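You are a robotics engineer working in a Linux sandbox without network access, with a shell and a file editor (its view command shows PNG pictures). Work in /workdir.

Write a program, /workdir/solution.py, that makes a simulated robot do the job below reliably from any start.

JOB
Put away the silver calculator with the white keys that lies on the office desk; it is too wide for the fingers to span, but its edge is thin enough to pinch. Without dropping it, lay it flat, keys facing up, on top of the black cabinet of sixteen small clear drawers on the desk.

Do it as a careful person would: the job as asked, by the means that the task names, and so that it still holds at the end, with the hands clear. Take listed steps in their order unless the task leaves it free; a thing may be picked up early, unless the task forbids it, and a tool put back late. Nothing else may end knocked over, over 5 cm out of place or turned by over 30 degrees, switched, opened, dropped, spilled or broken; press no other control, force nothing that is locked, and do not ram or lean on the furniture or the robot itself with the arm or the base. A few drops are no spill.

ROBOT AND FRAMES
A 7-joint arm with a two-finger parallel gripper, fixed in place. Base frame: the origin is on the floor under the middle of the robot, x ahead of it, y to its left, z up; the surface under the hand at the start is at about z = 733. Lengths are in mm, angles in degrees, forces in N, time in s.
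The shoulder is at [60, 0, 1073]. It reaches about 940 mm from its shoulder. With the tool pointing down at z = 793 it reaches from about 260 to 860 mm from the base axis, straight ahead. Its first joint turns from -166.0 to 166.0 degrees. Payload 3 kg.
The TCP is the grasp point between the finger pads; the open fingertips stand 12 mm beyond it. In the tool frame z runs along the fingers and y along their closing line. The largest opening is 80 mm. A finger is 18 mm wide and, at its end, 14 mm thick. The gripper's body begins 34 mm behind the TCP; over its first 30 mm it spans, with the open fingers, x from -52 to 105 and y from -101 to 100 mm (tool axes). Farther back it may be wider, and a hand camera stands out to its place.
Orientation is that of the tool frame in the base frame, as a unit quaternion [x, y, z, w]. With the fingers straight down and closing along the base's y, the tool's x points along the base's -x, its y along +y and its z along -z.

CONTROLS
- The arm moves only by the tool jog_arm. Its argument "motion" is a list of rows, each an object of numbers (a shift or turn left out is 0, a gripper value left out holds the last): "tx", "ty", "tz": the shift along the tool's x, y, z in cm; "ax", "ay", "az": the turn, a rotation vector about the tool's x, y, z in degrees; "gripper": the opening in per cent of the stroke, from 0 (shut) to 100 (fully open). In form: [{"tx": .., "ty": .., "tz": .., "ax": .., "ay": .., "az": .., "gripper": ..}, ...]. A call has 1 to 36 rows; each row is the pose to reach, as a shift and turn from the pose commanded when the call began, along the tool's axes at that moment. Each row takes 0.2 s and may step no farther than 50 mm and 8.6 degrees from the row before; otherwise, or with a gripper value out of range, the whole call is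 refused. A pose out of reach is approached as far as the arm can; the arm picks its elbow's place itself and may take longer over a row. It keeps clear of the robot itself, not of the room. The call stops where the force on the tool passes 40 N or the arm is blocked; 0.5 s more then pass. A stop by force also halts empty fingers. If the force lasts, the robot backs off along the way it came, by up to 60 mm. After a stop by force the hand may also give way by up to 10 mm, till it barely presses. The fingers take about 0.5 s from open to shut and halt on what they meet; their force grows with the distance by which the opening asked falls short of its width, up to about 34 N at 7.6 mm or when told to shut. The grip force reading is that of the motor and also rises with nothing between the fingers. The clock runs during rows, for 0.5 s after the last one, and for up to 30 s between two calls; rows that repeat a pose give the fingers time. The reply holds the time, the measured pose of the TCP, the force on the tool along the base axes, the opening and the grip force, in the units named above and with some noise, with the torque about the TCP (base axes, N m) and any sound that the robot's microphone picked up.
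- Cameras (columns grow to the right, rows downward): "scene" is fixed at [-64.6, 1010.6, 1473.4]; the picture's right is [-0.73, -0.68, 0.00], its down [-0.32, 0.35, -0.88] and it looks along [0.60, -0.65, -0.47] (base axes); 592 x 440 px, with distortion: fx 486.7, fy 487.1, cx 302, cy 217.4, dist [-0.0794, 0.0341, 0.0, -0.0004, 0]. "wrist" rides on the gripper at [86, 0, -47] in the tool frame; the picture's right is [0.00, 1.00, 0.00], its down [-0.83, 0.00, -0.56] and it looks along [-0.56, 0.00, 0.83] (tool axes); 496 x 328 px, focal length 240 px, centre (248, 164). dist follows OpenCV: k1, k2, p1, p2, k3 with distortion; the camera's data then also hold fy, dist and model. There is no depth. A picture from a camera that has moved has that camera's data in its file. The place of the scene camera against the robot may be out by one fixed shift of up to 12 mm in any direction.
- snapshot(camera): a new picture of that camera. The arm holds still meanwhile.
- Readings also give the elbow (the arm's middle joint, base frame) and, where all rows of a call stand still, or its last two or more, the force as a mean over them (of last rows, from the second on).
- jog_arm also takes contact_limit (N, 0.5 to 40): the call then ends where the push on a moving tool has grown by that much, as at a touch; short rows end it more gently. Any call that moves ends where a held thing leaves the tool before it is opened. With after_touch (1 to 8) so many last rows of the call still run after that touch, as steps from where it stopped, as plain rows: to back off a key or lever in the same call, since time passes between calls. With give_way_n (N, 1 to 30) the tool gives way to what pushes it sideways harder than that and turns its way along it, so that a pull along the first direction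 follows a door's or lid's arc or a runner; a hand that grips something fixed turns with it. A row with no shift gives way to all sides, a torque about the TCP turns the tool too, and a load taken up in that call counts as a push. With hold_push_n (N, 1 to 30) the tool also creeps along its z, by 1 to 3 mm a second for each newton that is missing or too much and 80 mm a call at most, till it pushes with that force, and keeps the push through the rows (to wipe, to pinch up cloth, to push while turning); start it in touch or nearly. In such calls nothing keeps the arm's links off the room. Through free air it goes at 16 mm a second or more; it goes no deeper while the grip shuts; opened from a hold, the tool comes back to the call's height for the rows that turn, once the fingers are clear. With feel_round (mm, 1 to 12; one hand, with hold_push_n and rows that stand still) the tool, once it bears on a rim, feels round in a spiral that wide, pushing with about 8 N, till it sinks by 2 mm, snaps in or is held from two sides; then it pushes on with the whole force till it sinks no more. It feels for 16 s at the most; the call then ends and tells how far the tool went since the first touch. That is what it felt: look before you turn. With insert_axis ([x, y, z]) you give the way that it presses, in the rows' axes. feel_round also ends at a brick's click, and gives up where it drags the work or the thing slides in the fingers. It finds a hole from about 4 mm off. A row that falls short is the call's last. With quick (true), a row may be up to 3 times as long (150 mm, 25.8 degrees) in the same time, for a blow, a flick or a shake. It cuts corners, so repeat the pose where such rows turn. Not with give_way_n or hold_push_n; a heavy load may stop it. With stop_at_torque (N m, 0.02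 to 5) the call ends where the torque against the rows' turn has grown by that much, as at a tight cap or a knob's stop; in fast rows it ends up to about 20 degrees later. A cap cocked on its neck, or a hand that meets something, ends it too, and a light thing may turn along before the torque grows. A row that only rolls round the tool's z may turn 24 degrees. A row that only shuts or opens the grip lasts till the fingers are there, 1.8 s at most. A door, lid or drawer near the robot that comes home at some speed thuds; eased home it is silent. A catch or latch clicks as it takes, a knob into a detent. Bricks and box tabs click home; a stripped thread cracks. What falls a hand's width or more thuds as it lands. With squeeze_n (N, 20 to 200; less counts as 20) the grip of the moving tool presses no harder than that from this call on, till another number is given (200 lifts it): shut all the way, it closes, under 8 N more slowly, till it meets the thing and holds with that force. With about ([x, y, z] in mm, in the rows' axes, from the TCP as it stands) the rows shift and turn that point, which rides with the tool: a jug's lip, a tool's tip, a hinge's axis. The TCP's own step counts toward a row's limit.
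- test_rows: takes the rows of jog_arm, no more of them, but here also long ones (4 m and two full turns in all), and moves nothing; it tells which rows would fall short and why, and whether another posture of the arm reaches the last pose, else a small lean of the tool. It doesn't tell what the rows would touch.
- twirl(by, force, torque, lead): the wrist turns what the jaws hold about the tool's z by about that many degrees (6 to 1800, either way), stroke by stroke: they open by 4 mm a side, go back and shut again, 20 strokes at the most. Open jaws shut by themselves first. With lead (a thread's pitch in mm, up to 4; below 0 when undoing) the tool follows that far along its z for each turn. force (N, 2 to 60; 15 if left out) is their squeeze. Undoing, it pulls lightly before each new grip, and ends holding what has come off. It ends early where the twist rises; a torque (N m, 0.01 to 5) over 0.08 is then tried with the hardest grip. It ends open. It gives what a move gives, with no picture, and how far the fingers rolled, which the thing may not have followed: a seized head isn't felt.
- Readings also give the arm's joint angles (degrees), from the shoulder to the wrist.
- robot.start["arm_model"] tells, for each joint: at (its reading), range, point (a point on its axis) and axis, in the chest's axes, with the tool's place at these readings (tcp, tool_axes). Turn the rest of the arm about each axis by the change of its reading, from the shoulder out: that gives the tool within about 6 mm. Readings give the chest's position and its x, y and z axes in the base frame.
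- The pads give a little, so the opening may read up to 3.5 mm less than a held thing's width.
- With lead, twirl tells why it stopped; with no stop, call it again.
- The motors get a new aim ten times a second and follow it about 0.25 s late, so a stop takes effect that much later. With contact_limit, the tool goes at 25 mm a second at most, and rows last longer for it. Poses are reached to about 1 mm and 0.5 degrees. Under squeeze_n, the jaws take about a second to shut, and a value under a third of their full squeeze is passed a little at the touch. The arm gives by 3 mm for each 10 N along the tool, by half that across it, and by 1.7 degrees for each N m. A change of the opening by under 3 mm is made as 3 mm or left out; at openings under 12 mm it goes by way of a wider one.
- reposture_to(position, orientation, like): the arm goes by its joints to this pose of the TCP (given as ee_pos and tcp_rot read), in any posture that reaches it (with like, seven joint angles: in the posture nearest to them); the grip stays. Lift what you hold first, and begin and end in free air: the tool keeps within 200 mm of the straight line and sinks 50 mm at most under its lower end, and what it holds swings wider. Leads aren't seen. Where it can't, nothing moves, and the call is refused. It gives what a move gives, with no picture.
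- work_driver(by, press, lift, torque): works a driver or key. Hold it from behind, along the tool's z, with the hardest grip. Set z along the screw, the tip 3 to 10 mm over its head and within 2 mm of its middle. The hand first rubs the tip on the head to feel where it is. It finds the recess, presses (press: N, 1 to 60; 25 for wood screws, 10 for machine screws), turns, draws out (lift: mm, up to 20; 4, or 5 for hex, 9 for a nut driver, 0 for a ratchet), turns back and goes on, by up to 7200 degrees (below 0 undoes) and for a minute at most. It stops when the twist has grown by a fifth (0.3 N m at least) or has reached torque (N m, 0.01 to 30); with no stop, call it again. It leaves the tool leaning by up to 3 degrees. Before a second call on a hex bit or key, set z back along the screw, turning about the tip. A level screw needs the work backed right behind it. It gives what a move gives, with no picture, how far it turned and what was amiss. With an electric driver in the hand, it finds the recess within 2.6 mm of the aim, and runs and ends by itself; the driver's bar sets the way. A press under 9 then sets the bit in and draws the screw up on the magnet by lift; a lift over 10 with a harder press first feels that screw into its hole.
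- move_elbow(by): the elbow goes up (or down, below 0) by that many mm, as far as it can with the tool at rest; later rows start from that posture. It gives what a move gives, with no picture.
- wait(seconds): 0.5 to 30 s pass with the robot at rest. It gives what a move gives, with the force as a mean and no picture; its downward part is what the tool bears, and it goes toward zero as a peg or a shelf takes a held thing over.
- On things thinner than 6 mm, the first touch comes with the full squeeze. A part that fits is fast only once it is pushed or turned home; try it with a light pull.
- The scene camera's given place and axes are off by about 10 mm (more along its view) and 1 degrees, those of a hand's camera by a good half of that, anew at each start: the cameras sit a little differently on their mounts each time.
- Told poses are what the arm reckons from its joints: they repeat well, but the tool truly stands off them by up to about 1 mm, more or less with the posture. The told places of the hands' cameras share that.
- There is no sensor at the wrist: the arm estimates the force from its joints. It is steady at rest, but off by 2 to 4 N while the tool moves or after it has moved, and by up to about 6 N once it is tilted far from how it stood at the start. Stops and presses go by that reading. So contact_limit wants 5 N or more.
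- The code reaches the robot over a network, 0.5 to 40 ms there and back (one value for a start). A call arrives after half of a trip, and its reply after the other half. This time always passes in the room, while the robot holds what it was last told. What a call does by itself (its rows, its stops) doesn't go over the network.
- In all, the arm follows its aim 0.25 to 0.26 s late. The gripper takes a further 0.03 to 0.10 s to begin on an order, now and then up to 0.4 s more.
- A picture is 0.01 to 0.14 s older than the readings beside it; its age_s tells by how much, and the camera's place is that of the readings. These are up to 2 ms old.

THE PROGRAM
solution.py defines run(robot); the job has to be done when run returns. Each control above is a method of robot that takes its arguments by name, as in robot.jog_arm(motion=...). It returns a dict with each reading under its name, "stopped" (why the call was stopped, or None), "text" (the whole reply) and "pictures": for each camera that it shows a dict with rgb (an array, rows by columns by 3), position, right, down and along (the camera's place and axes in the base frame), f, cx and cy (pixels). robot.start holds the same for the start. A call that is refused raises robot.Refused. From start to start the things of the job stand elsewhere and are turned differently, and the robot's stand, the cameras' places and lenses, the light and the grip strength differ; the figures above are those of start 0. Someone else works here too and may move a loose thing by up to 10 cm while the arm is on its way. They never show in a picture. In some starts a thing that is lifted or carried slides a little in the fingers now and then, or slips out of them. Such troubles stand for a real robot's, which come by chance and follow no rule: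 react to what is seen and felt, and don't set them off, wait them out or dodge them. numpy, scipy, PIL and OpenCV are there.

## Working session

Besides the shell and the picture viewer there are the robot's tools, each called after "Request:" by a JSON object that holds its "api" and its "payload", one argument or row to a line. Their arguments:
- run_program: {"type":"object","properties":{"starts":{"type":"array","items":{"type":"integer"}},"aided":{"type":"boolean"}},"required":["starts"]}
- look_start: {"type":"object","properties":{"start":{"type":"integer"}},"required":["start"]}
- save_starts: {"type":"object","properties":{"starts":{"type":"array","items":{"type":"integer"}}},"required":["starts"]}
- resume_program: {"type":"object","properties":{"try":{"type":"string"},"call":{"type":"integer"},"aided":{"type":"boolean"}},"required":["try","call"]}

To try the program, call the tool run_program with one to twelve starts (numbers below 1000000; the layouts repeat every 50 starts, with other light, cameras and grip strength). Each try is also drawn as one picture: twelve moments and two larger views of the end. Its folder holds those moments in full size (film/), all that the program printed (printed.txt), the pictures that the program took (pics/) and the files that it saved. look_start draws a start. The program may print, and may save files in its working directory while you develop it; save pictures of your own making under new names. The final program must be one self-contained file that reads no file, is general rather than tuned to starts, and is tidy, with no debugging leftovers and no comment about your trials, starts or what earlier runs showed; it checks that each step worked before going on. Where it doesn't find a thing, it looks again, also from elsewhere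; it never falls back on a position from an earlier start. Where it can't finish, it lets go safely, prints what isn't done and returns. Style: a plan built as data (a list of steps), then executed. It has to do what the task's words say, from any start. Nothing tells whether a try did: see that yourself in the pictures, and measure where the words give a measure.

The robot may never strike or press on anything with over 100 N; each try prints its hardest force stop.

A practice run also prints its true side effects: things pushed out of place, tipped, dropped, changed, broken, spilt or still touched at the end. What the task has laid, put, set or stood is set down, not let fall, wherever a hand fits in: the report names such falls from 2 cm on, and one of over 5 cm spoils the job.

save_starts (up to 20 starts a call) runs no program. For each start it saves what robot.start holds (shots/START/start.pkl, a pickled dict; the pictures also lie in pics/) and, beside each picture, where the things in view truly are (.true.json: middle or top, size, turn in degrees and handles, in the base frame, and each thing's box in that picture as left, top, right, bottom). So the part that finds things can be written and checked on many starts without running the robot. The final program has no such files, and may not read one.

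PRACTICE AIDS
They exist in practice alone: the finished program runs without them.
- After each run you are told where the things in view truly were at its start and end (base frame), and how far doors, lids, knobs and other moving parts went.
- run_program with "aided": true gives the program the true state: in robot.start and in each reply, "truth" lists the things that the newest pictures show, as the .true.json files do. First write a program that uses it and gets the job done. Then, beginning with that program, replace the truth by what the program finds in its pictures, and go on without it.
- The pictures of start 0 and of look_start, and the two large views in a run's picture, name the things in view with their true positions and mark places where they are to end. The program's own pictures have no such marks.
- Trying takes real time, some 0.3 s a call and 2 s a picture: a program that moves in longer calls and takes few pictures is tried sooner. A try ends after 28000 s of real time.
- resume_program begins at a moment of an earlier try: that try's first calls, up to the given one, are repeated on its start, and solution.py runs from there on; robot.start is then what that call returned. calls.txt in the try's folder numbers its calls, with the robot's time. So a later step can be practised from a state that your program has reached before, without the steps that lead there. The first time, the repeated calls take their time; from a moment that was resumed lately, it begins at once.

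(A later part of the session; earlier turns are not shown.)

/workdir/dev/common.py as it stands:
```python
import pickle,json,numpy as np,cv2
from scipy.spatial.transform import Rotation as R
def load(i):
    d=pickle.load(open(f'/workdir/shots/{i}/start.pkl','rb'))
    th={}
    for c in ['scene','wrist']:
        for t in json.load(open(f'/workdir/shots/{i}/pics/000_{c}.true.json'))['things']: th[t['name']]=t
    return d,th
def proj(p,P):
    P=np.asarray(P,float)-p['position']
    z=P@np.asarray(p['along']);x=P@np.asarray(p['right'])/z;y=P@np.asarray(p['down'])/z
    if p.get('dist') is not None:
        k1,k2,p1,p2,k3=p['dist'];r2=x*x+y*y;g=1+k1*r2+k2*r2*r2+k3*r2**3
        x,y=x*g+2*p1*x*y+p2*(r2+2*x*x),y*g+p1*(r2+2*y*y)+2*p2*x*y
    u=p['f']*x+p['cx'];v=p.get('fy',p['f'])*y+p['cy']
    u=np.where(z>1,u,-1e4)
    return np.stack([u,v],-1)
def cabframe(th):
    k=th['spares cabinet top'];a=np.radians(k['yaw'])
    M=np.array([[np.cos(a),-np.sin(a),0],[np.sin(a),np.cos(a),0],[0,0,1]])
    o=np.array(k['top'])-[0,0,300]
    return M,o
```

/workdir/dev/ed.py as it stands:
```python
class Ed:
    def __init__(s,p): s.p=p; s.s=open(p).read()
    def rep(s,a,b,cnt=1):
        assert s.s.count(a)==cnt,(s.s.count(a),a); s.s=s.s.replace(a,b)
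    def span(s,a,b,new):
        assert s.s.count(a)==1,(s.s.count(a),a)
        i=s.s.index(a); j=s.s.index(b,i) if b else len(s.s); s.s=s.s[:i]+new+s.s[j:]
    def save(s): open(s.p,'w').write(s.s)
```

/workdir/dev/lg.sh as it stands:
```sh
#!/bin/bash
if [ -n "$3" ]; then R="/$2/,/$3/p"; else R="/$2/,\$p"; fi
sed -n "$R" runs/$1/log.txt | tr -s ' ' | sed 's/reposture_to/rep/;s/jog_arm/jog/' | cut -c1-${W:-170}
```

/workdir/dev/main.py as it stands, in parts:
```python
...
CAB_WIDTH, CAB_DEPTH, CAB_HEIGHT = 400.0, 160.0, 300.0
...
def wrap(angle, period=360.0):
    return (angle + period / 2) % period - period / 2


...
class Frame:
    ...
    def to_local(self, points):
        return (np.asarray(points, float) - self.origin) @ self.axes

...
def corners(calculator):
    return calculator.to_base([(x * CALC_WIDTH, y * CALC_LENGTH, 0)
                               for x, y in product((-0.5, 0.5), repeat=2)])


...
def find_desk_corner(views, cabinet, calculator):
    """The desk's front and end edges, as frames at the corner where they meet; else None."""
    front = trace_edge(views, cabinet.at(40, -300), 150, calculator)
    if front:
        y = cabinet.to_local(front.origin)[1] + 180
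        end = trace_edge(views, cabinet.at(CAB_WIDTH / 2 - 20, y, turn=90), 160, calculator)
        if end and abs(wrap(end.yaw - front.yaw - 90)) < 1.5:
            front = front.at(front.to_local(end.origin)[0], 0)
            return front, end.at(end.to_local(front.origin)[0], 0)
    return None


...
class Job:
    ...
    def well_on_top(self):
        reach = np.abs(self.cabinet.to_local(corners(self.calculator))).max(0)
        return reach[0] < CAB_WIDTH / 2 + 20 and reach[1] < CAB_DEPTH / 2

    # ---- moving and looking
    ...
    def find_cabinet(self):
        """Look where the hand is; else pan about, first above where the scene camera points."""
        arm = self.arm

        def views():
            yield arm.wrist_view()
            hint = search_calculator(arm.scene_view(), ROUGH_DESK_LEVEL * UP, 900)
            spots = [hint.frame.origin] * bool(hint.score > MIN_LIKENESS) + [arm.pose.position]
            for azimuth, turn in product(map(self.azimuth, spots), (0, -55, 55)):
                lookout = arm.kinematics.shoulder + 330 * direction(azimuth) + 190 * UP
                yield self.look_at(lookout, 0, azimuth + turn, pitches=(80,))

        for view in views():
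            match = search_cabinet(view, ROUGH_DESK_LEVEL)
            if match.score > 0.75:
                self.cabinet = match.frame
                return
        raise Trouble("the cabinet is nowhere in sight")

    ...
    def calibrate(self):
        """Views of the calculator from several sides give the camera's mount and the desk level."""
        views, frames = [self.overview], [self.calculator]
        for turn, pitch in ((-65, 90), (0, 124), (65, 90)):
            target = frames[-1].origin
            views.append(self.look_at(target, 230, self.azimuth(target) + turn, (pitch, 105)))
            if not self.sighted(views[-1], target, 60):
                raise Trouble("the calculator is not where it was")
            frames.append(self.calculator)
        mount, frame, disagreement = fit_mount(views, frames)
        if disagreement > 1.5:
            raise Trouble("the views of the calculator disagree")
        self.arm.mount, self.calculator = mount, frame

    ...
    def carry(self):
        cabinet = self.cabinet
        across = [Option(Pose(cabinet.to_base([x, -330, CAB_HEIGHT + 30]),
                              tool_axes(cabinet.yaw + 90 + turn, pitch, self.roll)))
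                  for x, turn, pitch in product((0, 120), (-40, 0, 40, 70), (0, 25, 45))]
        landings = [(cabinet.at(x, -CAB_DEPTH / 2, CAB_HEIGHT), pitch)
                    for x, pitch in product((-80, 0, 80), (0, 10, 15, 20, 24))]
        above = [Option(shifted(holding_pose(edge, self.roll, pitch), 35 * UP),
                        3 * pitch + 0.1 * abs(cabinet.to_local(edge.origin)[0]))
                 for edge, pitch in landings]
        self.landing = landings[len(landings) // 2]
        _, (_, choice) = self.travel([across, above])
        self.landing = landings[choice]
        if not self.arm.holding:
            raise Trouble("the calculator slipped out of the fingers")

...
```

```bash
cd /workdir && W=120 dev/lg.sh 016_start32 '> line' '> push it part' | grep -E "match|err"; echo; W=150 dev/lg.sh 016_start11 '> line' '> push it part' | grep -E "match|err|stopped|TROUBLE"; ls /workdir/runs/016_start11; python3 - <<'E'
import pickle
d=pickle.load(open('/workdir/runs/016_start11/snaps.pkl','rb'))
print(list(d['th'].keys()))
E
```

```text
 match calc 0.95 [556.1 226.4 728.6] 56.8
 match calc 0.84 [554.7 225.9 728.6] 56.1
 match calc 0.95 [538. 137. 728.6] 73.2
 match calc 0.87 [536.9 135.8 728.6] 74.7
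 match calc 0.95 [386.7 118.9 728.6] 90.0
 match calc 0.88 [389.1 119.8 728.6] 90.8
 match calc 0.96 [443.7 145.7 728.6] 100.4
 match calc 0.93 [444.9 146.9 728.6] 100.4
 match calc 0.95 [408.8 195.6 728.6] 117.0
 match calc 0.72 [408.8 193.8 728.6] 117.0
 match calc 0.96 [491. 121.9 728.6] 133.4
 match calc 0.87 [491. 120.7 728.6] 133.6
 match calc 0.95 [462.4 92.8 728.6] 134.2
 calc err [-0.6 -1.2 0.6] 0.2 true in cab [ 196.7 -522.7 9.4] 180

 match calc 0.91 [118.7 559.8 721. ] -56.0
 jog 52.9 [200.2, 626.1, 752.4] F [-1.0, -1.0, 3.8] op 55.0 0.0 q [ 58 47 20 102 -26 35 44] stopped in row 11: the force on the tool changed by as muc
 TROUBLE the fingers met something on their way down
 match calc 0.94 [199.4 568.2 721. ] -55.6
 calc err [1.4 0.2 0. ] 1.4 true in cab [ -41.9 -321.1 10. ] 27
 calc err [1.4 0.2 0. ] 1.4 true in cab [ -41.9 -321.1 10. ] 27
 match calc 0.91 [199. 567.7 721. ] -55.6
 match calc 0.91 [198.7 567. 721. ] -55.5
 match calc 0.91 [117. 441.7 721. ] -38.8
 match calc 0.85 [115.6 443.2 721. ] -38.7
 match calc 0.92 [ 21.9 471.9 721. ] -22.0
 match calc 0.91 [ 22.1 471.6 721. ] -21.6
 match calc 0.90 [ 27.2 389.4 721. ] -9.4
 match calc 0.89 [ 24.9 390.5 721. ] -9.2
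 match calc 0.90 [ -5.7 380.2 721. ] 1.6
 match calc 0.78 [ -6.7 382.7 721. ] 2.0
 match calc 0.90 [-11.2 400. 721. ] 5.6
 calc err [0.8 0. 0. ] 0.6 true in cab [ 101.3 -548.7 10. ] 89
calls.txt
film
film.png
log.txt
pics
printed.txt
snaps.pkl
solution.py
['calculator', 'spares cabinet top', 'fire extinguisher', 'top right spares cabinet drawer', 'top third spares cabinet drawer', 'spare knob', 'second right spares cabinet drawer', 'second third spares cabinet drawer', 'bill lamp switch', 'top second spares cabinet drawer', 'hose fitting', 'second second spares cabinet drawer', 'top office desk drawer', 'star nozzle', 'third second spares cabinet drawer', 'third third spares cabinet drawer', 'bottom second spares cabinet drawer', 'second left spares cabinet drawer', 'third left spares cabinet drawer', 'top left spares cabinet drawer', 'bottom third spares cabinet drawer', 'rubber foot', 'red sealing ring', 'bottom left spares cabinet drawer', 'third right spares cabinet drawer', 'middle office desk drawer', 'bottom right spares cabinet drawer']
```

```bash
cd /workdir && W=230 dev/lg.sh 014_start12 '> find the cab' '> calib'; grep -l REFUSED runs/01*/log.txt; cat > /tmp/st.py <<'E'
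import sys; sys.path.insert(0,'dev')
from common import *
for i in range(35):
    d,th=load(i); p=np.array(d['ee_pos'])
    print(i,round(np.degrees(np.arctan2(p[1],p[0]-60))),end='; ')
E
python3 /tmp/st.py
```

```text
> find the cabinet
 match cab 0.91 [ 53.9 897.5 725.4] 1.4
 cab err [ 0.9 -6.6 -2.4] -0.6
> find the calculator
 REFUSED rep it found no way there; nothing moved [ 142.4 524.6 1098.7] [ 96. 20. -18. 87. 4. 108. -4.]
 REFUSED rep it found no way there; nothing moved [ 142.4 524.6 1098.7] [125. 30. -57. 86. 17. 111. -15.]
 REFUSED rep it found no way there; nothing moved [-202.1 305. 1412.3] [ 64. -27. 42. 84. 20. 116. 111.]
 jog 6.5 [-280.4, 396.0, 1332.2] F [-1.4, 1.9, 1.0] op 80.1 0.2 q [ 10 -58 55 77 60 126 92] 
 REFUSED rep it found no way there; nothing moved [ 142.4 524.6 1098.7] [ 83. 19. -3. 87. 1. 108. -1.]
 REFUSED rep it found no way there; nothing moved [ 142.4 524.6 1098.7] [ 54. 22. 33. 86. -8. 109. 7.]
 REFUSED rep it found no way there; nothing moved [-202.2 305. 1392.2] [ 64. -30. 41. 89. 21. 113. 110.]
 jog 8.2 [-280.8, 395.7, 1387.3] F [-1.3, 1.4, -0.5] op 80.1 0.1 q [ 2 -50 59 60 60 131 99] 
 REFUSED rep it found no way there; nothing moved [ 142.4 524.6 1098.7] [ 54. 22. 33. 86. -8. 109. 7.]
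 REFUSED rep it found no way there; nothing moved [ 142.4 524.6 1098.7] [ 36. 30. 58. 86. -17. 111. 16.]
 TROUBLE the arm has no free way there
> find the calculator
 rep 12.7 [142.5, 524.6, 1098.5] F [-0.7, 3.6, -2.0] op 80.1 0.1 q [ 55 22 32 86 -8 109 7] 
 match calc 0.94 [-12.5 511.8 722. ] 19.4
 calc err [-4.5 2.8 -1. ] 0.4 true in cab [ -71.6 -386.9 7.6] 18
> calibrate the hand camera
runs/010_start7/log.txt
runs/012_start12/log.txt
runs/014_start12/log.txt
0 89; 1 68; 2 55; 3 -27; 4 91; 5 85; 6 43; 7 -35; 8 76; 9 -46; 10 26; 11 33; 12 131; 13 105; 14 26; 15 65; 16 111; 17 -6; 18 19; 19 26; 20 56; 21 63; 22 117; 23 38; 24 102; 25 92; 26 72; 27 43; 28 72; 29 68; 30 36; 31 109; 32 43; 33 56; 34 9; 
```

View /workdir/runs/014_start12/film.png

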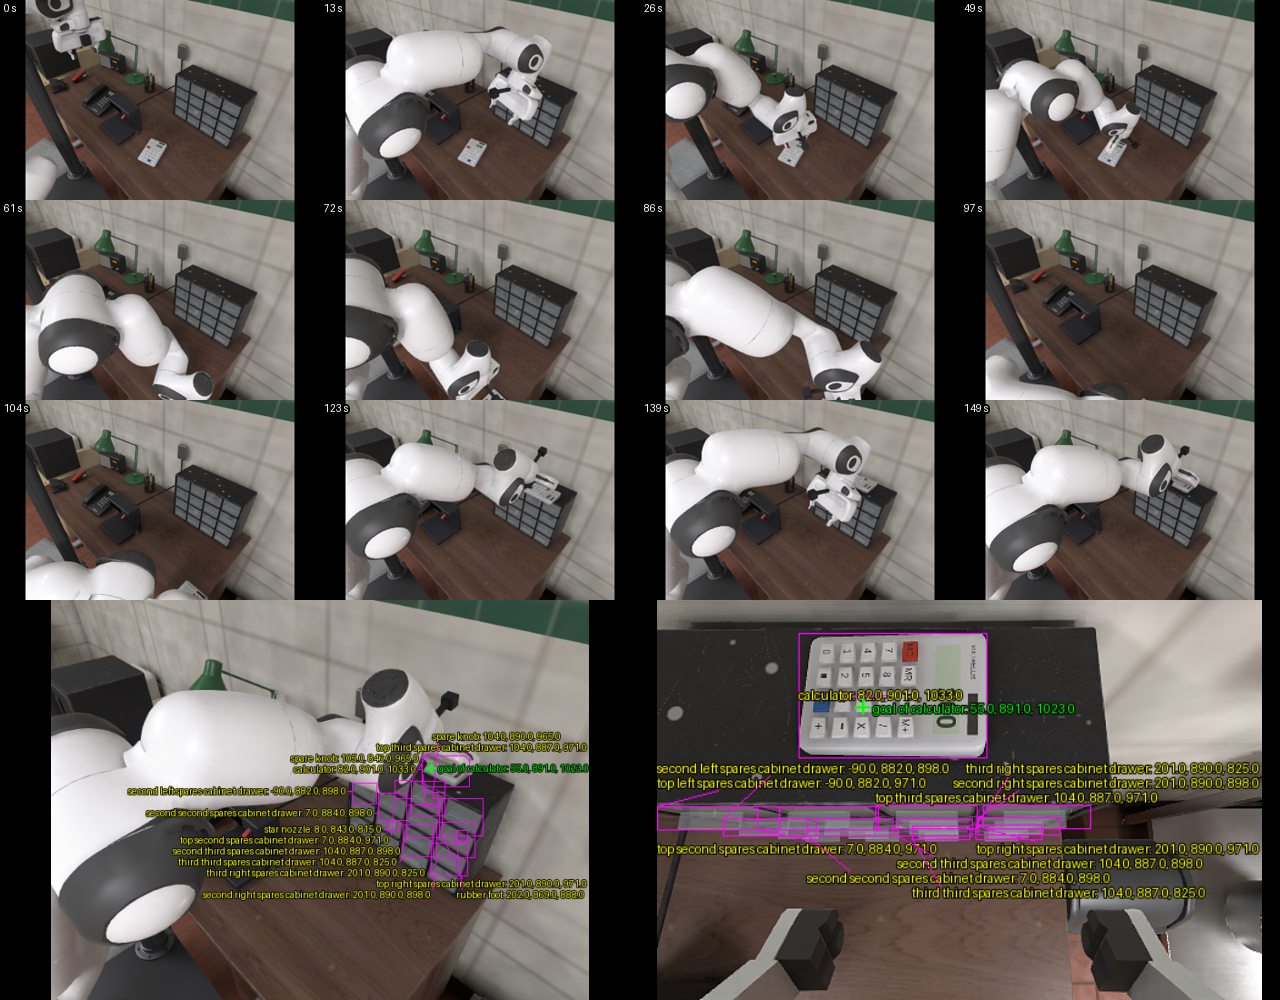

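```bash
cd /workdir && for r in runs/01[0-6]*; do [ -f $r/log.txt ] && echo "${r#runs/} $(grep inhand $r/log.txt | sed 's/inhand//;s/yaw/y/;s/tilt/t/' | tr -s ' ' | tr '\n' '|')"; done
```

```text
010_start0  [-0.3 1.5 36.4] y 0 t 1| [-1.2 1.9 36.4] y 0 t 1| [-0.6 1. 36.4] y 0 t 1|
010_start1  [ 0.2 2. 36.4] y 0 t 1| [-0.4 1.4 36.2] y 0 t 1| [ 0. 1.6 36.6] y 0 t 24|
010_start10  [ 0.8 1.8 35.9] y 0 t 1| [ 0.8 1.4 35.2] y 0 t 1| [ 0.6 1.2 35.6] y 0 t 0|
010_start12 
010_start13  [-1.6 1.2 36.4] y 0 t 1| [-1.4 0.9 36.7] y 0 t 1| [-1.8 0.8 36. ] y 0 t 16|
010_start7  [-0.2 1.7 35.7] y 0 t 1| [ 0.1 1.9 35.8] y 0 t 0| [ 0.2 1.2 35.4] y 0 t 15|
010_start8  [ 0.3 0.5 35.7] y 0 t 1| [ 0. 0.7 35.5] y 0 t 1| [-1.7 1. 35.9] y 0 t 1|
010_start9  [-0.2 1.9 36.7] y 0 t 1| [ 0. 1.7 36.9] y 0 t 0| [ 0.1 2.1 36.3] y 0 t 16|
012_start12 
012_start14  [ 0.6 -1.6 35.4] y 0 t 1| [ 0.3 -1. 35.3] y 0 t 1| [ 0.5 -1.2 35.3] y 1 t 1|
012_start15  [ 0.4 1.4 35.4] y 0 t 0| [ 0.4 1.8 35.3] y 0 t 0| [ 0.4 1.4 34.8] y 0 t 1|
012_start16  [ 0.4 0.9 36.3] y 0 t 1| [ 0.6 1.2 36. ] y 0 t 0| [ 1.3 1.3 36.9] y 0 t 15|
012_start17  [ 0.9 1.7 35. ] y 0 t 1| [ 0.2 1.6 34.6] y 0 t 1| [ 0.4 1.1 34.6] y 0 t 1|
012_start18  [ 0.2 1.3 36.2] y 1 t 1| [ 0.3 1.3 36.8] y 0 t 1| [-0.2 1.5 36.5] y -1 t 1|
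012_start19  [-1.9 2. 35.7] y 1 t 1| [-1.8 2.4 35.7] y 1 t 1| [-0.6 2.8 35.8] y 0 t 16|
012_start20  [-0.6 1. 36.1] y 0 t 1| [-1. 0.6 36.6] y 0 t 1| [-0.3 1. 36.2] y 0 t 25|
012_start21  [-0.2 1.7 36. ] y 0 t 1| [-0.3 1.8 35.9] y 0 t 1| [-0.6 2.1 35.3] y 0 t 0|
012_start22  [-0.3 1.2 36.1] y 0 t 1| [ 0.1 1. 36.3] y 0 t 1| [ 0.1 1.8 35. ] y 0 t 25|
014_start12  [-0.2 2.3 35.7] y 0 t 1| [-0.3 1.1 35.4] y 0 t 1| [-0.8 1.8 35.8] y 0 t 15|
014_start23 
014_start24  [-0. 2.1 36.1] y 0 t 1| [-0.2 1.8 35.5] y 0 t 1| [ 0.6 1.4 35.8] y -1 t 25|
014_start25  [-1. 1.5 37. ] y 0 t 1| [-0.8 0.7 36.3] y 0 t 1| [-1.1 0.1 36.2] y 0 t 25|
014_start26  [ 0.3 1.4 35.2] y 0 t 0| [ 0.5 1.3 35.1] y 0 t 0| [-0.1 0.9 35. ] y 0 t 1|
014_start27  [ 1.2 -1. 36.8] y 0 t 1| [ 1.3 -1.2 37.1] y 0 t 1| [ 1.2 -1.1 36.5] y 0 t 1|
015_start23  [-0.7 0.8 36.1] y -1 t 1| [-1. 1. 36.5] y -1 t 1| [-1.3 1. 36.6] y 0 t 16|
015_start26  [ 1.4 1.9 36.5] y 1 t 1| [ 1.3 1.1 35.6] y 1 t 1| [ 1. 1.4 35.9] y 0 t 1|
015_start28  [ 1.6 1.9 37. ] y -1 t 1| [ 1.1 1.6 36.9] y 0 t 1| [ 1.3 2.6 36.8] y 0 t 24|
015_start29  [-1.1 1.5 36.2] y 0 t 1| [-1.6 1.3 35.5] y 0 t 1| [ 0.7 1.9 35.8] y 0 t 16|
015_start30  [-0.4 0.9 36. ] y -1 t 1| [-0.2 1. 35.5] y -1 t 1| [-0.5 1.4 36.3] y -1 t 1|
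015_start73  [-0.2 1.1 36. ] y 0 t 1| [ 0.3 1. 35.2] y 0 t 1| [-0.7 1.7 35.5] y 0 t 25|
016_start11  [ 0.2 -0.9 35.8] y 0 t 1| [-0.4 -0.9 35.7] y 0 t 1| [ 0.2 -0.2 36. ] y 0 t 0|
016_start31  [ 1.5 1.4 36.9] y 0 t 1| [ 1.7 1.7 36.5] y 0 t 0| [ 2.2 1. 36.3] y 0 t 25|
016_start32  [-2.7 1. 36.5] y 0 t 1| [-2.2 1.2 36.7] y 0 t 1| [-0.5 0.2 35.7] y 0 t 16|
016_start33  [ 0. 0.9 36.7] y 1 t 1| [-0.2 0.7 36.5] y 0 t 1| [-0.2 1. 36.3] y 0 t 25|
```

```bash
cd /workdir && W=150 dev/lg.sh 016_start33 '> pinch'; grep -h -B1 -A0 TROUBLE runs/01[0256]*/log.txt | grep TROUBLE | sort | uniq -c; cat runs/0*/printed.txt | grep Could | sort | uniq -c
```

```text
> pinch its overhanging side
 jog 122.0 [328.4, 331.5, 914.5] F [-0.6, -0.3, 0.5] op 63.9 0.0 q [ 42 4 9 136 -1 60 1] 
 rep 124.5 [382.0, 326.8, 914.9] F [-0.1, -2.2, -3.7] op 63.9 0.0 q [ 22 45 7 96 37 120 -63] 
 rep 126.0 [410.5, 324.0, 745.2] F [0.6, -1.7, -1.8] op 63.9 0.2 q [ 22 73 6 72 33 118 -66] 
 jog 129.1 [362.2, 328.6, 744.5] F [0.1, -1.1, -1.5] op 63.9 0.0 q [ 23 66 7 85 33 111 -69] 
 jog 131.2 [362.4, 328.5, 744.7] F [0.1, -0.7, -1.5] op 29.9 0.1 q [ 23 66 7 86 34 110 -70] 
 jog 133.8 [362.5, 328.5, 744.2] F [0.2, -0.8, -1.4] op 16.3 27.7 q [ 23 66 7 86 34 110 -70] 
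 inhand [ 0. 0.9 36.7] yaw 1 tilt 1
> lift it
 jog 137.6 [362.3, 329.3, 895.4] F [0.0, -1.1, -4.6] op 16.3 27.7 q [ 21 45 8 99 37 116 -65] 
 inhand [-0.2 0.7 36.5] yaw 0 tilt 1
> carry it to the cabinet
 rep 139.7 [220.3, 534.6, 1065.1] F [1.1, -1.1, -2.4] op 16.3 28.0 q [ 32 20 20 117 75 95 -45] 
 rep 143.2 [200.3, 778.5, 1113.8] F [1.7, -1.9, -1.1] op 16.3 27.4 q [ 67 33 24 78 125 -8 -46] 
 inhand [-0.2 1. 36.3] yaw 0 tilt 25
> set it down across the top's front edge
 jog 146.2 [200.4, 779.5, 1079.2] F [2.4, -0.4, -1.0] op 16.3 28.0 q [ 77 33 9 79 135 -3 -50] 
 jog 149.4 [200.7, 779.5, 1078.8] F [1.2, -0.5, -0.9] op 56.1 0.1 q [ 77 33 9 79 135 -2 -50] 
 jog 152.1 [200.6, 779.5, 1048.8] F [2.4, -0.9, -0.3] op 55.9 0.0 q [ 82 34 2 81 141 2 -54] 
 jog 154.5 [195.2, 709.6, 1048.4] F [2.5, -0.6, -2.2] op 55.9 0.1 q [ 86 22 -6 100 152 9 -62] 
 calc err [ -0.8 -8.6 -55.1] -0.5 true in cab [ 80.1 -55.3 365.1] 91
> push it fully onto the top
 rep 159.1 [195.4, 717.4, 1164.7] F [0.8, -1.6, -1.4] op 55.9 0.0 q [ 44 15 36 112 -11 0 -180] 
 match calc 0.87 [ 203. 809.3 1034.9] 86.2
 jog 162.1 [195.7, 717.5, 1165.0] F [-0.2, -0.9, 0.4] op 80.1 0.0 q [ 43 16 37 112 -10 1 -181] 
 rep 163.9 [197.9, 735.7, 1109.6] F [0.3, -1.1, 0.3] op 80.1 0.1 q [ 52 26 33 91 -16 43 -178] 
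 jog 166.8 [197.5, 734.6, 1053.1] F [0.1, -2.9, 2.0] op 80.1 0.0 q [ 52 28 32 95 -18 37 -176] 
 match calc 0.83 [ 202.7 810.8 1034.9] 86.4
 jog 171.9 [202.7, 801.1, 1054.1] F [2.4, 0.3, -0.3] op 80.1 0.1 q [ 59 42 29 73 -22 45 -175] 
 jog 172.6 [202.5, 792.9, 1053.4] F [-0.6, -2.2, -0.9] op 80.1 0.1 q [ 58 40 29 76 -22 44 -175] 
 jog 173.8 [202.7, 792.9, 1114.0] F [1.6, -1.6, -0.4] op 80.1 0.1 q [ 58 38 31 70 -21 52 -176] 
 rep 175.6 [195.5, 717.5, 1164.5] F [-0.3, -0.8, -0.1] op 80.1 0.1 q [ 41 16 40 107 -12 17 -180] 
 match calc 0.87 [ 207.4 864.6 1034.9] 85.8
 calc err [-0.6 0.6 1.9] 0.8 true in cab [ 81. -3.1 308.1] 90
     16   TROUBLE the arm has no free way there
      7   TROUBLE the calculator has been moved
      1   TROUBLE the fingers met something on their way down
      9 Could not calibrate the hand camera: it found no way there; nothing moved
     17 Could not find the calculator: the arm has no free way there
     12 Could not line the calculator up with the edge: the calculator does not follow the fingers
     26 Could not line the calculator up with the edge: the calculator has been moved
      1 Could not line the calculator up with the edge: the fingers met something on their way down
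      9 Could not measure the desk's edges: an edge of the desk is not to be seen
      3 Could not push it fully onto the top: the calculator has been moved
```

```bash
cd /workdir && cat > dev/scores.py <<'E'
import glob,sys,collections,numpy as np
S=collections.defaultdict(list)
for f in sorted(sum([glob.glob(f'runs/{p}*/log.txt') for p in sys.argv[1:]],[])):
    prev=''
    for l in open(f):
        if l.startswith('>'): step=l[2:].strip()
        w=l.split()
        if w and w[0]=='match': S[(step[:22],w[1],'confirm' if 'jog' in prev else '')].append((float(w[2]),f[5:-8].replace('start','')))
        if w and w[0]=='mount': S[('mount',)].append((-float(w[-1]),f[5:-8].replace('start','')))
        prev=l
for k,v in S.items(): print(k,len(v),np.median([a for a,b in v]),sorted(v)[:5])
E
python3 dev/scores.py 010 012 014 015 016; grep -h edges runs/01[2-6]*/log.txt | grep -v '>' | awk '{print $(NF-1),$NF}' | tr '\n' ';'
```

```text
('find the cabinet', 'cab', '') 40 0.91 [(0.24, '012_20'), (0.27, '016_33'), (0.39, '016_31'), (0.4, '015_73'), (0.44, '015_29')]
('find the calculator', 'calc', '') 56 0.93 [(0.33, '010_0'), (0.36, '014_12'), (0.41, '010_7'), (0.86, '010_0'), (0.87, '010_7')]
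('mount',) 32 -0.38 [(-1.14, '012_19'), (-0.77, '012_17'), (-0.74, '012_14'), (-0.55, '014_23'), (-0.53, '015_23')]
('measure the cabinet', 'cab', '') 64 0.93 [(0.9, '014_23'), (0.91, '010_1'), (0.91, '010_10'), (0.91, '012_15'), (0.91, '014_12')]
('line the calculator up', 'calc', '') 132 0.92 [(0.9, '012_16'), (0.9, '012_16'), (0.9, '014_23'), (0.9, '014_23'), (0.9, '014_23')]
('line the calculator up', 'calc', 'confirm') 100 0.81 [(0.04, '015_23'), (0.1, '012_16'), (0.24, '012_18'), (0.24, '012_22'), (0.27, '014_23')]
('push it part way over ', 'calc', 'confirm') 31 0.81 [(0.73, '010_8'), (0.74, '012_20'), (0.76, '012_22'), (0.77, '014_24'), (0.77, '014_26')]
('push it part way over ', 'calc', '') 31 0.93 [(0.89, '014_26'), (0.89, '015_26'), (0.91, '010_8'), (0.91, '012_14'), (0.91, '012_17')]
('push it fully onto the', 'calc', '') 62 0.87 [(0.84, '012_14'), (0.84, '012_21'), (0.84, '015_30'), (0.84, '016_11'), (0.84, '016_11')]
('push it fully onto the', 'calc', 'confirm') 31 0.83 [(0.01, '014_12'), (0.11, '010_7'), (0.18, '010_0'), (0.79, '015_26'), (0.8, '010_1')]
('find the cabinet', 'calc', '') 6 0.825 [(0.77, '016_33'), (0.78, '015_29'), (0.81, '012_20'), (0.84, '016_31'), (0.91, '016_11')]
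-0.69 -0.3;-0.13 -0.21;0.5 -0.72;0.49 0.01;-0.02 -0.0;0.36 -0.54;-0.14 -0.55;0.24 -0.09;0.13 -0.63;0.33 -0.19;0.36 -0.78;0.19 -0.54;0.31 -0.38;-0.25 -0.05;0.28 -0.74;0.49 -0.65;0.16 0.12;0.55 -0.43;0.4 -0.3;0.23 -0.17;0.47 -0.22;0.26 -0.39;0.46 -0.6;0.41 -0.23;0.24 -0.59;
```

```bash
cd /workdir && for f in runs/*/log.txt runs/00*/printed.txt; do if grep -qE "has been moved|way down" $f; then echo "$f: $(grep -oE 'true in cab \[[^]]*\] -?[0-9]+' $f | sed 's/true in cab//' | tr -s ' ' | uniq | head -6 | tr '\n' ' ')"; fi; done | cut -c1-230
```

```text
runs/009_start0/log.txt:  [ 145. -310.6 16.5] 136  [ 134.8 -314. 9.9] 135  [ 134.9 -313. 9.9] 135  [ 133.9 -312.9 9.9] 135 
runs/009_start1/log.txt:  [ -54.2 -505.9 17.2] -58  [ -44.1 -501.8 8.7] -57  [ -20.5 -456.6 8.7] -56 
runs/009_start4/log.txt:  [ 59.3 -450.2 20.7] 56  [ 46.9 -466.3 9.5] 54  [ 115.5 -538.6 9.5] 53  [ 178.9 -529. 9.5] 0  [ 232.2 -530.4 9.5] 0  [ 77.6 -60. 358.5] -90 
runs/009_start6/log.txt:  [ 39.2 -390. 15.6] 77  [ 43.9 -394.8 9.5] 77  [ 19.6 -460.2 9.5] 77  [ 190.4 -523.2 9.5] 1  [ 245.7 -522.6 9.5] 0  [ 79.9 -58.1 358.5] -90 
runs/010_start0/log.txt:  [ 145. -310.6 16.5] 136  [ 134.7 -313.4 9.6] 135  [ 38.4 -540.7 9.6] 89  [ 38. -595. 9.6] 90  [ 1. -64. 345.6] 90  [ 59.3 2.6 309.6] 90 
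runs/010_start7/log.txt:  [ -78.5 -542.8 17.5] -62  [ -83.7 -552.4 8.8] -63  [ 186.7 -526.4 8.8] -1  [ 242.8 -525.9 8.8] -1  [ 80.3 -60.2 358.8] -90  [108.9 21.6 308.8] -89 
runs/012_start16/log.txt:  [ 128.5 -369.1 16.1] 45  [ 124.5 -361.6 10.2] 45  [ 75.1 -326.1 10.2] 45  [ 187.4 -522.5 10.2] -1  [ 241.8 -522.2 10.2] 0  [ 78.3 -58.9 358.2] -89 
runs/012_start17/log.txt:  [ 44.8 -340.6 26.2] 43  [ 50.2 -340.7 10. ] 43  [ -43.3 -362. 10. ] 44  [ -30.6 -539.6 10. ] 89  [ -30.4 -597.8 10. ] 90  [ -0.4 -65.1 346. ] 90 
runs/012_start18/log.txt:  [ -92.3 -539.2 2.3] -139  [ -95.2 -539.2 9. ] -139  [ -56. -500.1 9. ] -137  [ -29.6 -534.3 9. ] -98  [ -24.2 -592.9 9. ] -91  [ -0.4 -64.1 346. ] -91 
runs/012_start22/log.txt:  [ 152.9 -486.2 18. ] 139  [ 143.7 -491.5 8.7] 138  [ 159.8 -433.5 8.7] 138  [ 180.7 -523.5 8.7] 179  [ 236.7 -523.5 8.7] 179  [ 79.9 -55.4 366.7] 90 
runs/014_start12/log.txt:  [ -71.6 -386.9 7.6] 18  [ -71.4 -381.6 9.6] 18  [ 187.8 -524.8 9.6] -1  [ 245.8 -524. 9.6] 0  [ 80.2 -59.6 358.6] -90  [ 26.5 8.5 309.6] -91 
runs/014_start23/log.txt:  [ 182.8 -534.5 22.4] -117  [ 165.5 -527.2 8.9] -117  [ 154.7 -467.4 8.9] -116  [ 170.7 -457.7 8.9] -75  [ 165.4 -472. 8.9] -59  [ 162.8 -479.2 8.9] -52 
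runs/015_start23/log.txt:  [ 182.8 -534.5 22.4] -117  [ 168.1 -526.9 9. ] -117  [ 77.4 -521.3 9. ] -118  [ 178. -525.1 9. ] -175  [ 236.8 -529.6 9. ] 180  [ 81.4 -59.2 358. ] 90 
runs/016_start11/log.txt:  [ -45.8 -407.5 8. ] 26  [ -44. -401.4 10. ] 27  [ -41.9 -321.1 10. ] 27  [ 101.3 -548.7 10. ] 89  [ 101.8 -597.1 10. ] 91  [ 0.3 -64.2 345. ] 90 
runs/009_start0/printed.txt: 
runs/009_start1/printed.txt: 
runs/009_start4/printed.txt: 
runs/009_start6/printed.txt: 
```

```bash
cd /workdir && cat > /tmp/e.py <<'E'
import sys; sys.path.insert(0,'dev')
from ed import Ed
e=Ed('dev/main.py')
e.rep('''        """Look where the hand is; else pan about, first above where the scene camera points."""
''','''        """Look from where the hand is; else pan about, first on the calculator's side."""
''')
e.rep('if disagreement > 1.5:','if disagreement > 2.5:')
e.rep('abs(wrap(end.yaw - front.yaw - 90)) < 1.5','abs(wrap(end.yaw - front.yaw - 90)) < 2')
e.rep('''        reach = np.abs(self.cabinet.to_local(corners(self.calculator))).max(0)
        return reach[0] < CAB_WIDTH / 2 + 20 and reach[1] < CAB_DEPTH / 2
''','''        x, y, _ = self.cabinet.to_local(corners(self.calculator)).T
        return np.abs(x).max() < CAB_WIDTH / 2 + 20 and y.min() > 6 - CAB_DEPTH / 2
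''')
e.rep('''        self.landing = landings[len(landings) // 2]
''','''        self.landing = landings[len(landings) // 2]    # where to look if it slips on the way
''')
e.save()
E
python3 /tmp/e.py && awk 'length>100{print FILENAME": "FNR}' dev/main.py; python3 -m pyflakes dev/main.py 2>&1 | head; cat dev/main.py dev/wrap.py > solution.py && python3 -c "import solution"
```

```text
python3.13: No module named pyflakes
```

Request:
{"api": "run_program", "payload": {
  "starts": [34,62,57,59,70,68],
  "aided": true
}}

```text
start 34: the program ran to its end; ended at 127 s after 78 calls; force stops 1, the hardest at 40 N; side effects: none; picture: runs/017_start34/film.png
truly, at the start (base frame, mm): calculator middle [472.0, 149.0, 742.0], turned -94.0 degrees; spares cabinet top top [856.0, 115.0, 1032.0], turned -91.0 degrees
truly, at the end (base frame, mm): calculator middle [858.0, 196.0, 1042.0], turned 179.0 degrees; spares cabinet top top [856.0, 115.0, 1032.0], turned -91.0 degrees; top second spares cabinet drawer middle [852.0, 164.0, 980.0], slid to 0.0 (shut 0.0, open 125.0); top left spares cabinet drawer middle [854.0, 261.0, 980.0], slid to 0.0 (shut 0.0, open 125.0); top third spares cabinet drawer middle [849.0, 67.0, 980.0], slid to 0.0 (shut 0.0, open 125.0); second second spares cabinet drawer middle [852.0, 164.0, 907.0], slid to 0.0 (shut 0.0, open 125.0); second left spares cabinet drawer middle [854.0, 261.0, 907.0], slid to 0.0 (shut 0.0, open 125.0); second third spares cabinet drawer middle [849.0, 67.0, 907.0], slid to 0.0 (shut 0.0, open 125.0); top right spares cabinet drawer middle [847.0, -30.0, 980.0], slid to 0.0 (shut 0.0, open 125.0); third second spares cabinet drawer middle [852.0, 164.0, 834.0], slid to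 0.0 (shut 0.0, open 125.0); third left spares cabinet drawer middle [854.0, 261.0, 834.0], slid to 0.0 (shut 0.0, open 125.0); second right spares cabinet drawer middle [847.0, -30.0, 907.0], slid to 0.0 (shut 0.0, open 125.0); third third spares cabinet drawer middle [849.0, 67.0, 834.0], slid to 0.0 (shut 0.0, open 125.0); third right spares cabinet drawer middle [847.0, -30.0, 834.0], slid to 0.0 (shut 0.0, open 125.0); bill lamp switch middle [459.0, 394.0, 878.0], turned to -25.0 degrees (shut -25.0, open 25.0); bottom second spares cabinet drawer middle [852.0, 164.0, 761.0], slid to 0.0 (shut 0.0, open 125.0)
truly, parts that move: top third spares cabinet drawer slides from 0 (shut) to 125 (open) mm: 0 at the start, 0 to 0 on the way, 0 at the end; bill lamp switch turns from -25 (shut) to 25 (open) degrees: -25 at the start, -25 to -25 on the way, -25 at the end; top right spares cabinet drawer slides from 0 (shut) to 125 (open) mm: 0 at the start, 0 to 0 on the way, 0 at the end; top second spares cabinet drawer slides from 0 (shut) to 125 (open) mm: 0 at the start, 0 to 0 on the way, 0 at the end; second third spares cabinet drawer slides from 0 (shut) to 125 (open) mm: 0 at the start, 0 to 0 on the way, 0 at the end; second right spares cabinet drawer slides from 0 (shut) to 125 (open) mm: 0 at the start, 0 to 0 on the way, 0 at the end; second second spares cabinet drawer slides from 0 (shut) to 125 (open) mm: 0 at the start, 0 to 0 on the way, 0 at the end; top left spares cabinet drawer slides from 0 (shut) to 125 (open) mm: 0 at the start, 0 to 0 on the way, 0 at the end
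The calculator lies flat, keys up, on top of the cabinet.

start 62: the program ran to its end; ended at 339 s after 295 calls; force stops 0; side effects: none; picture: runs/017_start62/film.png
truly, at the start (base frame, mm): calculator middle [366.0, -354.0, 744.0], turned -116.0 degrees; spares cabinet top top [591.0, -669.0, 1034.0], turned -133.0 degrees; spare knob middle [524.0, -673.0, 977.0], turned -157.0 degrees
truly, at the end (base frame, mm): calculator middle [40.0, -380.0, 744.0], turned -44.0 degrees; spares cabinet top top [591.0, -669.0, 1034.0], turned -133.0 degrees
truly, parts that move: top third spares cabinet drawer slides from 0 (shut) to 125 (open) mm: 0 at the start, 0 to 0 on the way, 0 at the end; top right spares cabinet drawer slides from 0 (shut) to 125 (open) mm: 0 at the start, 0 to 0 on the way, 0 at the end; top second spares cabinet drawer slides from 0 (shut) to 125 (open) mm: 0 at the start, 0 to 0 on the way, 0 at the end; second third spares cabinet drawer slides from 0 (shut) to 125 (open) mm: 0 at the start, 0 to 0 on the way, 0 at the end; second right spares cabinet drawer slides from 0 (shut) to 125 (open) mm: 0 at the start, 0 to 0 on the way, 0 at the end; bill lamp switch turns from -25 (shut) to 25 (open) degrees: -25 at the start, -25 to -25 on the way, -25 at the end; second second spares cabinet drawer slides from 0 (shut) to 125 (open) mm: 0 at the start, 0 to 0 on the way, 0 at the end; third second spares cabinet drawer slides from 0 (shut) to 125 (open) mm: 0 at the start, 0 to 0 on the way, 0 at the end
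Could not line the calculator up with the edge: the calculator has been moved
Could not pinch its overhanging side: the arm has no free way there
Could not pinch its overhanging side: the arm has no free way there
Could not pinch its overhanging side: the arm has no free way there
Could not pinch its overhanging side: the arm has no free way there
Could not pinch its overhanging side: the arm has no free way there
Could not pinch its overhanging side: the arm has no free way there
Could not pinch its overhanging side: the arm has no free way there
Not done: pinch its overhanging side; lift it; carry it to the cabinet; set it down across the top's front edge; push it fully onto the top

start 57: the program ran to its end; ended at 137 s after 78 calls; force stops 0; side effects: none; picture: runs/017_start57/film.png
truly, at the start (base frame, mm): calculator middle [347.0, 54.0, 738.0], turned -150.0 degrees; spares cabinet top top [900.0, -4.0, 1028.0], turned -87.0 degrees
truly, at the end (base frame, mm): calculator middle [902.0, -85.0, 1038.0], turned -178.0 degrees; spares cabinet top top [900.0, -4.0, 1028.0], turned -87.0 degrees; top third spares cabinet drawer middle [897.0, -52.0, 976.0], slid to 0.0 (shut 0.0, open 125.0); top right spares cabinet drawer middle [902.0, -149.0, 976.0], slid to 0.0 (shut 0.0, open 125.0); top second spares cabinet drawer middle [893.0, 45.0, 976.0], slid to 0.0 (shut 0.0, open 125.0); second third spares cabinet drawer middle [897.0, -52.0, 903.0], slid to 0.0 (shut 0.0, open 125.0); second right spares cabinet drawer middle [902.0, -149.0, 903.0], slid to 0.0 (shut 0.0, open 125.0); second second spares cabinet drawer middle [893.0, 45.0, 903.0], slid to 0.0 (shut 0.0, open 125.0); top left spares cabinet drawer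 middle [888.0, 142.0, 976.0], slid to 0.0 (shut 0.0, open 125.0); third third spares cabinet drawer middle [897.0, -52.0, 830.0], slid to 0.0 (shut 0.0, open 125.0); third right spares cabinet drawer middle [902.0, -149.0, 830.0], slid to 0.0 (shut 0.0, open 125.0); second left spares cabinet drawer middle [888.0, 142.0, 903.0], slid to 0.0 (shut 0.0, open 125.0); third second spares cabinet drawer middle [893.0, 45.0, 830.0], slid to 0.0 (shut 0.0, open 125.0); third left spares cabinet drawer middle [888.0, 142.0, 830.0], slid to 0.0 (shut 0.0, open 125.0); bottom third spares cabinet drawer middle [897.0, -52.0, 757.0], slid to 0.0 (shut 0.0, open 125.0); bottom right spares cabinet drawer middle [902.0, -149.0, 757.0], slid to 0.0 (shut 0.0, open 125.0)
truly, parts that move: top third spares cabinet drawer slides from 0 (shut) to 125 (open) mm: 0 at the start, 0 to 0 on the way, 0 at the end; top right spares cabinet drawer slides from 0 (shut) to 125 (open) mm: 0 at the start, 0 to 0 on the way, 0 at the end; top second spares cabinet drawer slides from 0 (shut) to 125 (open) mm: 0 at the start, 0 to 0 on the way, 0 at the end; second third spares cabinet drawer slides from 0 (shut) to 125 (open) mm: 0 at the start, 0 to 0 on the way, 0 at the end; second right spares cabinet drawer slides from 0 (shut) to 125 (open) mm: 0 at the start, 0 to 0 on the way, 0 at the end; bill lamp switch turns from -25 (shut) to 25 (open) degrees: -25 at the start, -25 to -25 on the way, -25 at the end; second second spares cabinet drawer slides from 0 (shut) to 125 (open) mm: 0 at the start, 0 to 0 on the way, 0 at the end; top office desk drawer slides from 0 (shut) to 525 (open) mm: 0 at the start, 0 to 0 on the way, 0 at the end
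The calculator lies flat, keys up, on top of the cabinet.

start 59: the program ran to its end; ended at 204 s after 120 calls; force stops 0; side effects: none; picture: runs/017_start59/film.png
truly, at the start (base frame, mm): calculator middle [378.0, 49.0, 732.0], turned -4.0 degrees; spares cabinet top top [865.0, 41.0, 1022.0], turned -84.0 degrees; bill lamp switch middle [435.0, 266.0, 869.0], turned to -25.0 degrees (shut -25.0, open 25.0)
truly, at the end (base frame, mm): calculator middle [876.0, -38.0, 1032.0], turned -173.0 degrees; spares cabinet top top [865.0, 41.0, 1022.0], turned -84.0 degrees; top third spares cabinet drawer middle [865.0, -7.0, 970.0], slid to 0.0 (shut 0.0, open 125.0); top right spares cabinet drawer middle [876.0, -104.0, 970.0], slid to 0.0 (shut 0.0, open 125.0); top second spares cabinet drawer middle [855.0, 89.0, 970.0], slid to 0.0 (shut 0.0, open 125.0); second third spares cabinet drawer middle [865.0, -7.0, 897.0], slid to 0.0 (shut 0.0, open 125.0); second right spares cabinet drawer middle [876.0, -104.0, 897.0], slid to 0.0 (shut 0.0, open 125.0); second second spares cabinet drawer middle [855.0, 89.0, 897.0], slid to 0.0 (shut 0.0, open 125.0); top left spares cabinet drawer middle [844.0, 185.0, 970.0], slid to 0.0 (shut 0.0, open 125.0); third third spares cabinet drawer middle [865.0, -7.0, 824.0], slid to 0.0 (shut 0.0, open 125.0); third right spares cabinet drawer middle [876.0, -104.0, 824.0], slid to 0.0 (shut 0.0, open 125.0); second left spares cabinet drawer middle [844.0, 185.0, 897.0], slid to 0.0 (shut 0.0, open 125.0); third second spares cabinet drawer middle [855.0, 89.0, 824.0], slid to 0.0 (shut 0.0, open 125.0); third left spares cabinet drawer middle [844.0, 185.0, 824.0], slid to 0.0 (shut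 0.0, open 125.0); bottom third spares cabinet drawer middle [865.0, -7.0, 751.0], slid to 0.0 (shut 0.0, open 125.0); bottom right spares cabinet drawer middle [876.0, -104.0, 751.0], slid to 0.0 (shut 0.0, open 125.0)
truly, parts that move: bill lamp switch turns from -25 (shut) to 25 (open) degrees: -25 at the start, -25 to -25 on the way, -25 at the end; top third spares cabinet drawer slides from 0 (shut) to 125 (open) mm: 0 at the start, 0 to 0 on the way, 0 at the end; top right spares cabinet drawer slides from 0 (shut) to 125 (open) mm: 0 at the start, 0 to 0 on the way, 0 at the end; top second spares cabinet drawer slides from 0 (shut) to 125 (open) mm: 0 at the start, 0 to 0 on the way, 0 at the end; second third spares cabinet drawer slides from 0 (shut) to 125 (open) mm: 0 at the start, 0 to 0 on the way, 0 at the end; second right spares cabinet drawer slides from 0 (shut) to 125 (open) mm: 0 at the start, 0 to 0 on the way, 0 at the end; second second spares cabinet drawer slides from 0 (shut) to 125 (open) mm: 0 at the start, 0 to 0 on the way, 0 at the end; top left spares cabinet drawer slides from 0 (shut) to 125 (open) mm: 0 at the start, 0 to 0 on the way, 0 at the end
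Could not line the calculator up with the edge: the calculator has been moved
Could not push it part way over the edge: the calculator does not overhang as it should
The calculator lies flat, keys up, on top of the cabinet.

start 70: the program ran to its end; ended at 152 s after 90 calls; force stops 0; side effects: none; picture: runs/017_start70/film.png
truly, at the start (base frame, mm): calculator middle [266.0, 355.0, 750.0], turned 156.0 degrees; spares cabinet top top [94.0, 876.0, 1040.0], turned -2.0 degrees
truly, at the end (base frame, mm): calculator middle [175.0, 873.0, 1050.0], turned 88.0 degrees; spares cabinet top top [94.0, 876.0, 1040.0], turned -2.0 degrees; spare knob middle [141.0, 829.0, 982.0], turned -26.0 degrees; top third spares cabinet drawer middle [142.0, 869.0, 987.0], slid to 0.0 (shut 0.0, open 125.0); top right spares cabinet drawer middle [239.0, 866.0, 987.0], slid to 0.0 (shut 0.0, open 125.0); top second spares cabinet drawer middle [45.0, 873.0, 987.0], slid to 0.0 (shut 0.0, open 125.0); second third spares cabinet drawer middle [142.0, 869.0, 914.0], slid to 0.0 (shut 0.0, open 125.0); second right spares cabinet drawer middle [239.0, 866.0, 914.0], slid to 0.0 (shut 0.0, open 125.0); second second spares cabinet drawer middle [45.0, 873.0, 914.0], slid to 0.0 (shut 0.0, open 125.0); top left spares cabinet drawer middle [-52.0, 876.0, 987.0], slid to 0.0 (shut 0.0, open 125.0); third third spares cabinet drawer middle [142.0, 869.0, 841.0], slid to 0.0 (shut 0.0, open 125.0); third right spares cabinet drawer middle [239.0, 866.0, 841.0], slid to 0.0 (shut 0.0, open 125.0); second left spares cabinet drawer middle [-52.0, 876.0, 914.0], slid to 0.0 (shut 0.0, open 125.0); star nozzle middle [43.0, 832.0, 832.0], turned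 52.0 degrees; third second spares cabinet drawer middle [45.0, 873.0, 841.0], slid to 0.0 (shut 0.0, open 125.0); third left spares cabinet drawer middle [-52.0, 876.0, 841.0], slid to 0.0 (shut 0.0, open 125.0)
truly, parts that move: top third spares cabinet drawer slides from 0 (shut) to 125 (open) mm: 0 at the start, 0 to 0 on the way, 0 at the end; top right spares cabinet drawer slides from 0 (shut) to 125 (open) mm: 0 at the start, 0 to 0 on the way, 0 at the end; top second spares cabinet drawer slides from 0 (shut) to 125 (open) mm: 0 at the start, 0 to 0 on the way, 0 at the end; second third spares cabinet drawer slides from 0 (shut) to 125 (open) mm: 0 at the start, 0 to 0 on the way, 0 at the end; second right spares cabinet drawer slides from 0 (shut) to 125 (open) mm: 0 at the start, 0 to 0 on the way, 0 at the end; bill lamp switch turns from -25 (shut) to 25 (open) degrees: -25 at the start, -25 to -25 on the way, -25 at the end; second second spares cabinet drawer slides from 0 (shut) to 125 (open) mm: 0 at the start, 0 to 0 on the way, 0 at the end; third third spares cabinet drawer slides from 0 (shut) to 125 (open) mm: 0 at the start, 0 to 0 on the way, 0 at the end
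Could not line the calculator up with the edge: the calculator has been moved
The calculator lies flat, keys up, on top of the cabinet.

start 68: the program ran to its end; ended at 136 s after 78 calls; force stops 0; side effects: none; picture: runs/017_start68/film.png
truly, at the start (base frame, mm): calculator middle [140.0, 597.0, 746.0], turned 136.0 degrees; spares cabinet top top [684.0, 545.0, 1036.0], turned -85.0 degrees; fire extinguisher middle [737.0, 27.0, 1316.0], turned -85.0 degrees; top right spares cabinet drawer middle [691.0, 400.0, 984.0], slid to 0.0 (shut 0.0, open 125.0)
truly, at the end (base frame, mm): calculator middle [682.0, 543.0, 1046.0], turned -176.0 degrees; spares cabinet top top [684.0, 545.0, 1036.0], turned -85.0 degrees; spare knob middle [643.0, 493.0, 979.0], turned -109.0 degrees; top third spares cabinet drawer middle [683.0, 496.0, 984.0], slid to 0.0 (shut 0.0, open 125.0); top second spares cabinet drawer middle [675.0, 593.0, 984.0], slid to 0.0 (shut 0.0, open 125.0); top right spares cabinet drawer middle [691.0, 400.0, 984.0], slid to 0.0 (shut 0.0, open 125.0); top left spares cabinet drawer middle [668.0, 690.0, 984.0], slid to 0.0 (shut 0.0, open 125.0); second third spares cabinet drawer middle [683.0, 496.0, 911.0], slid to 0.0 (shut 0.0, open 125.0); second second spares cabinet drawer middle [675.0, 593.0, 911.0], slid to 0.0 (shut 0.0, open 125.0); hose fitting middle [626.0, 686.0, 908.0], turned -24.0 degrees; second right spares cabinet drawer middle [691.0, 400.0, 911.0], slid to 0.0 (shut 0.0, open 125.0); second left spares cabinet drawer middle [668.0, 690.0, 911.0], slid to 0.0 (shut 0.0, open 125.0); star nozzle middle [634.0, 590.0, 829.0], turned -32.0 degrees; third third spares cabinet drawer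 middle [683.0, 496.0, 838.0], slid to 0.0 (shut 0.0, open 125.0); third second spares cabinet drawer middle [675.0, 593.0, 838.0], slid to 0.0 (shut 0.0, open 125.0); third right spares cabinet drawer middle [691.0, 400.0, 838.0], slid to 0.0 (shut 0.0, open 125.0)
truly, parts that move: top right spares cabinet drawer slides from 0 (shut) to 125 (open) mm: 0 at the start, 0 to 0 on the way, 0 at the end; bill lamp switch turns from -25 (shut) to 25 (open) degrees: -25 at the start, -25 to -25 on the way, -25 at the end; top third spares cabinet drawer slides from 0 (shut) to 125 (open) mm: 0 at the start, 0 to 0 on the way, 0 at the end; top second spares cabinet drawer slides from 0 (shut) to 125 (open) mm: 0 at the start, 0 to 0 on the way, 0 at the end; second third spares cabinet drawer slides from 0 (shut) to 125 (open) mm: 0 at the start, 0 to 0 on the way, 0 at the end; second second spares cabinet drawer slides from 0 (shut) to 125 (open) mm: 0 at the start, 0 to 0 on the way, 0 at the end; top left spares cabinet drawer slides from 0 (shut) to 125 (open) mm: 0 at the start, 0 to 0 on the way, 0 at the end; second right spares cabinet drawer slides from 0 (shut) to 125 (open) mm: 0 at the start, 0 to 0 on the way, 0 at the end
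The calculator lies flat, keys up, on top of the cabinet.
```

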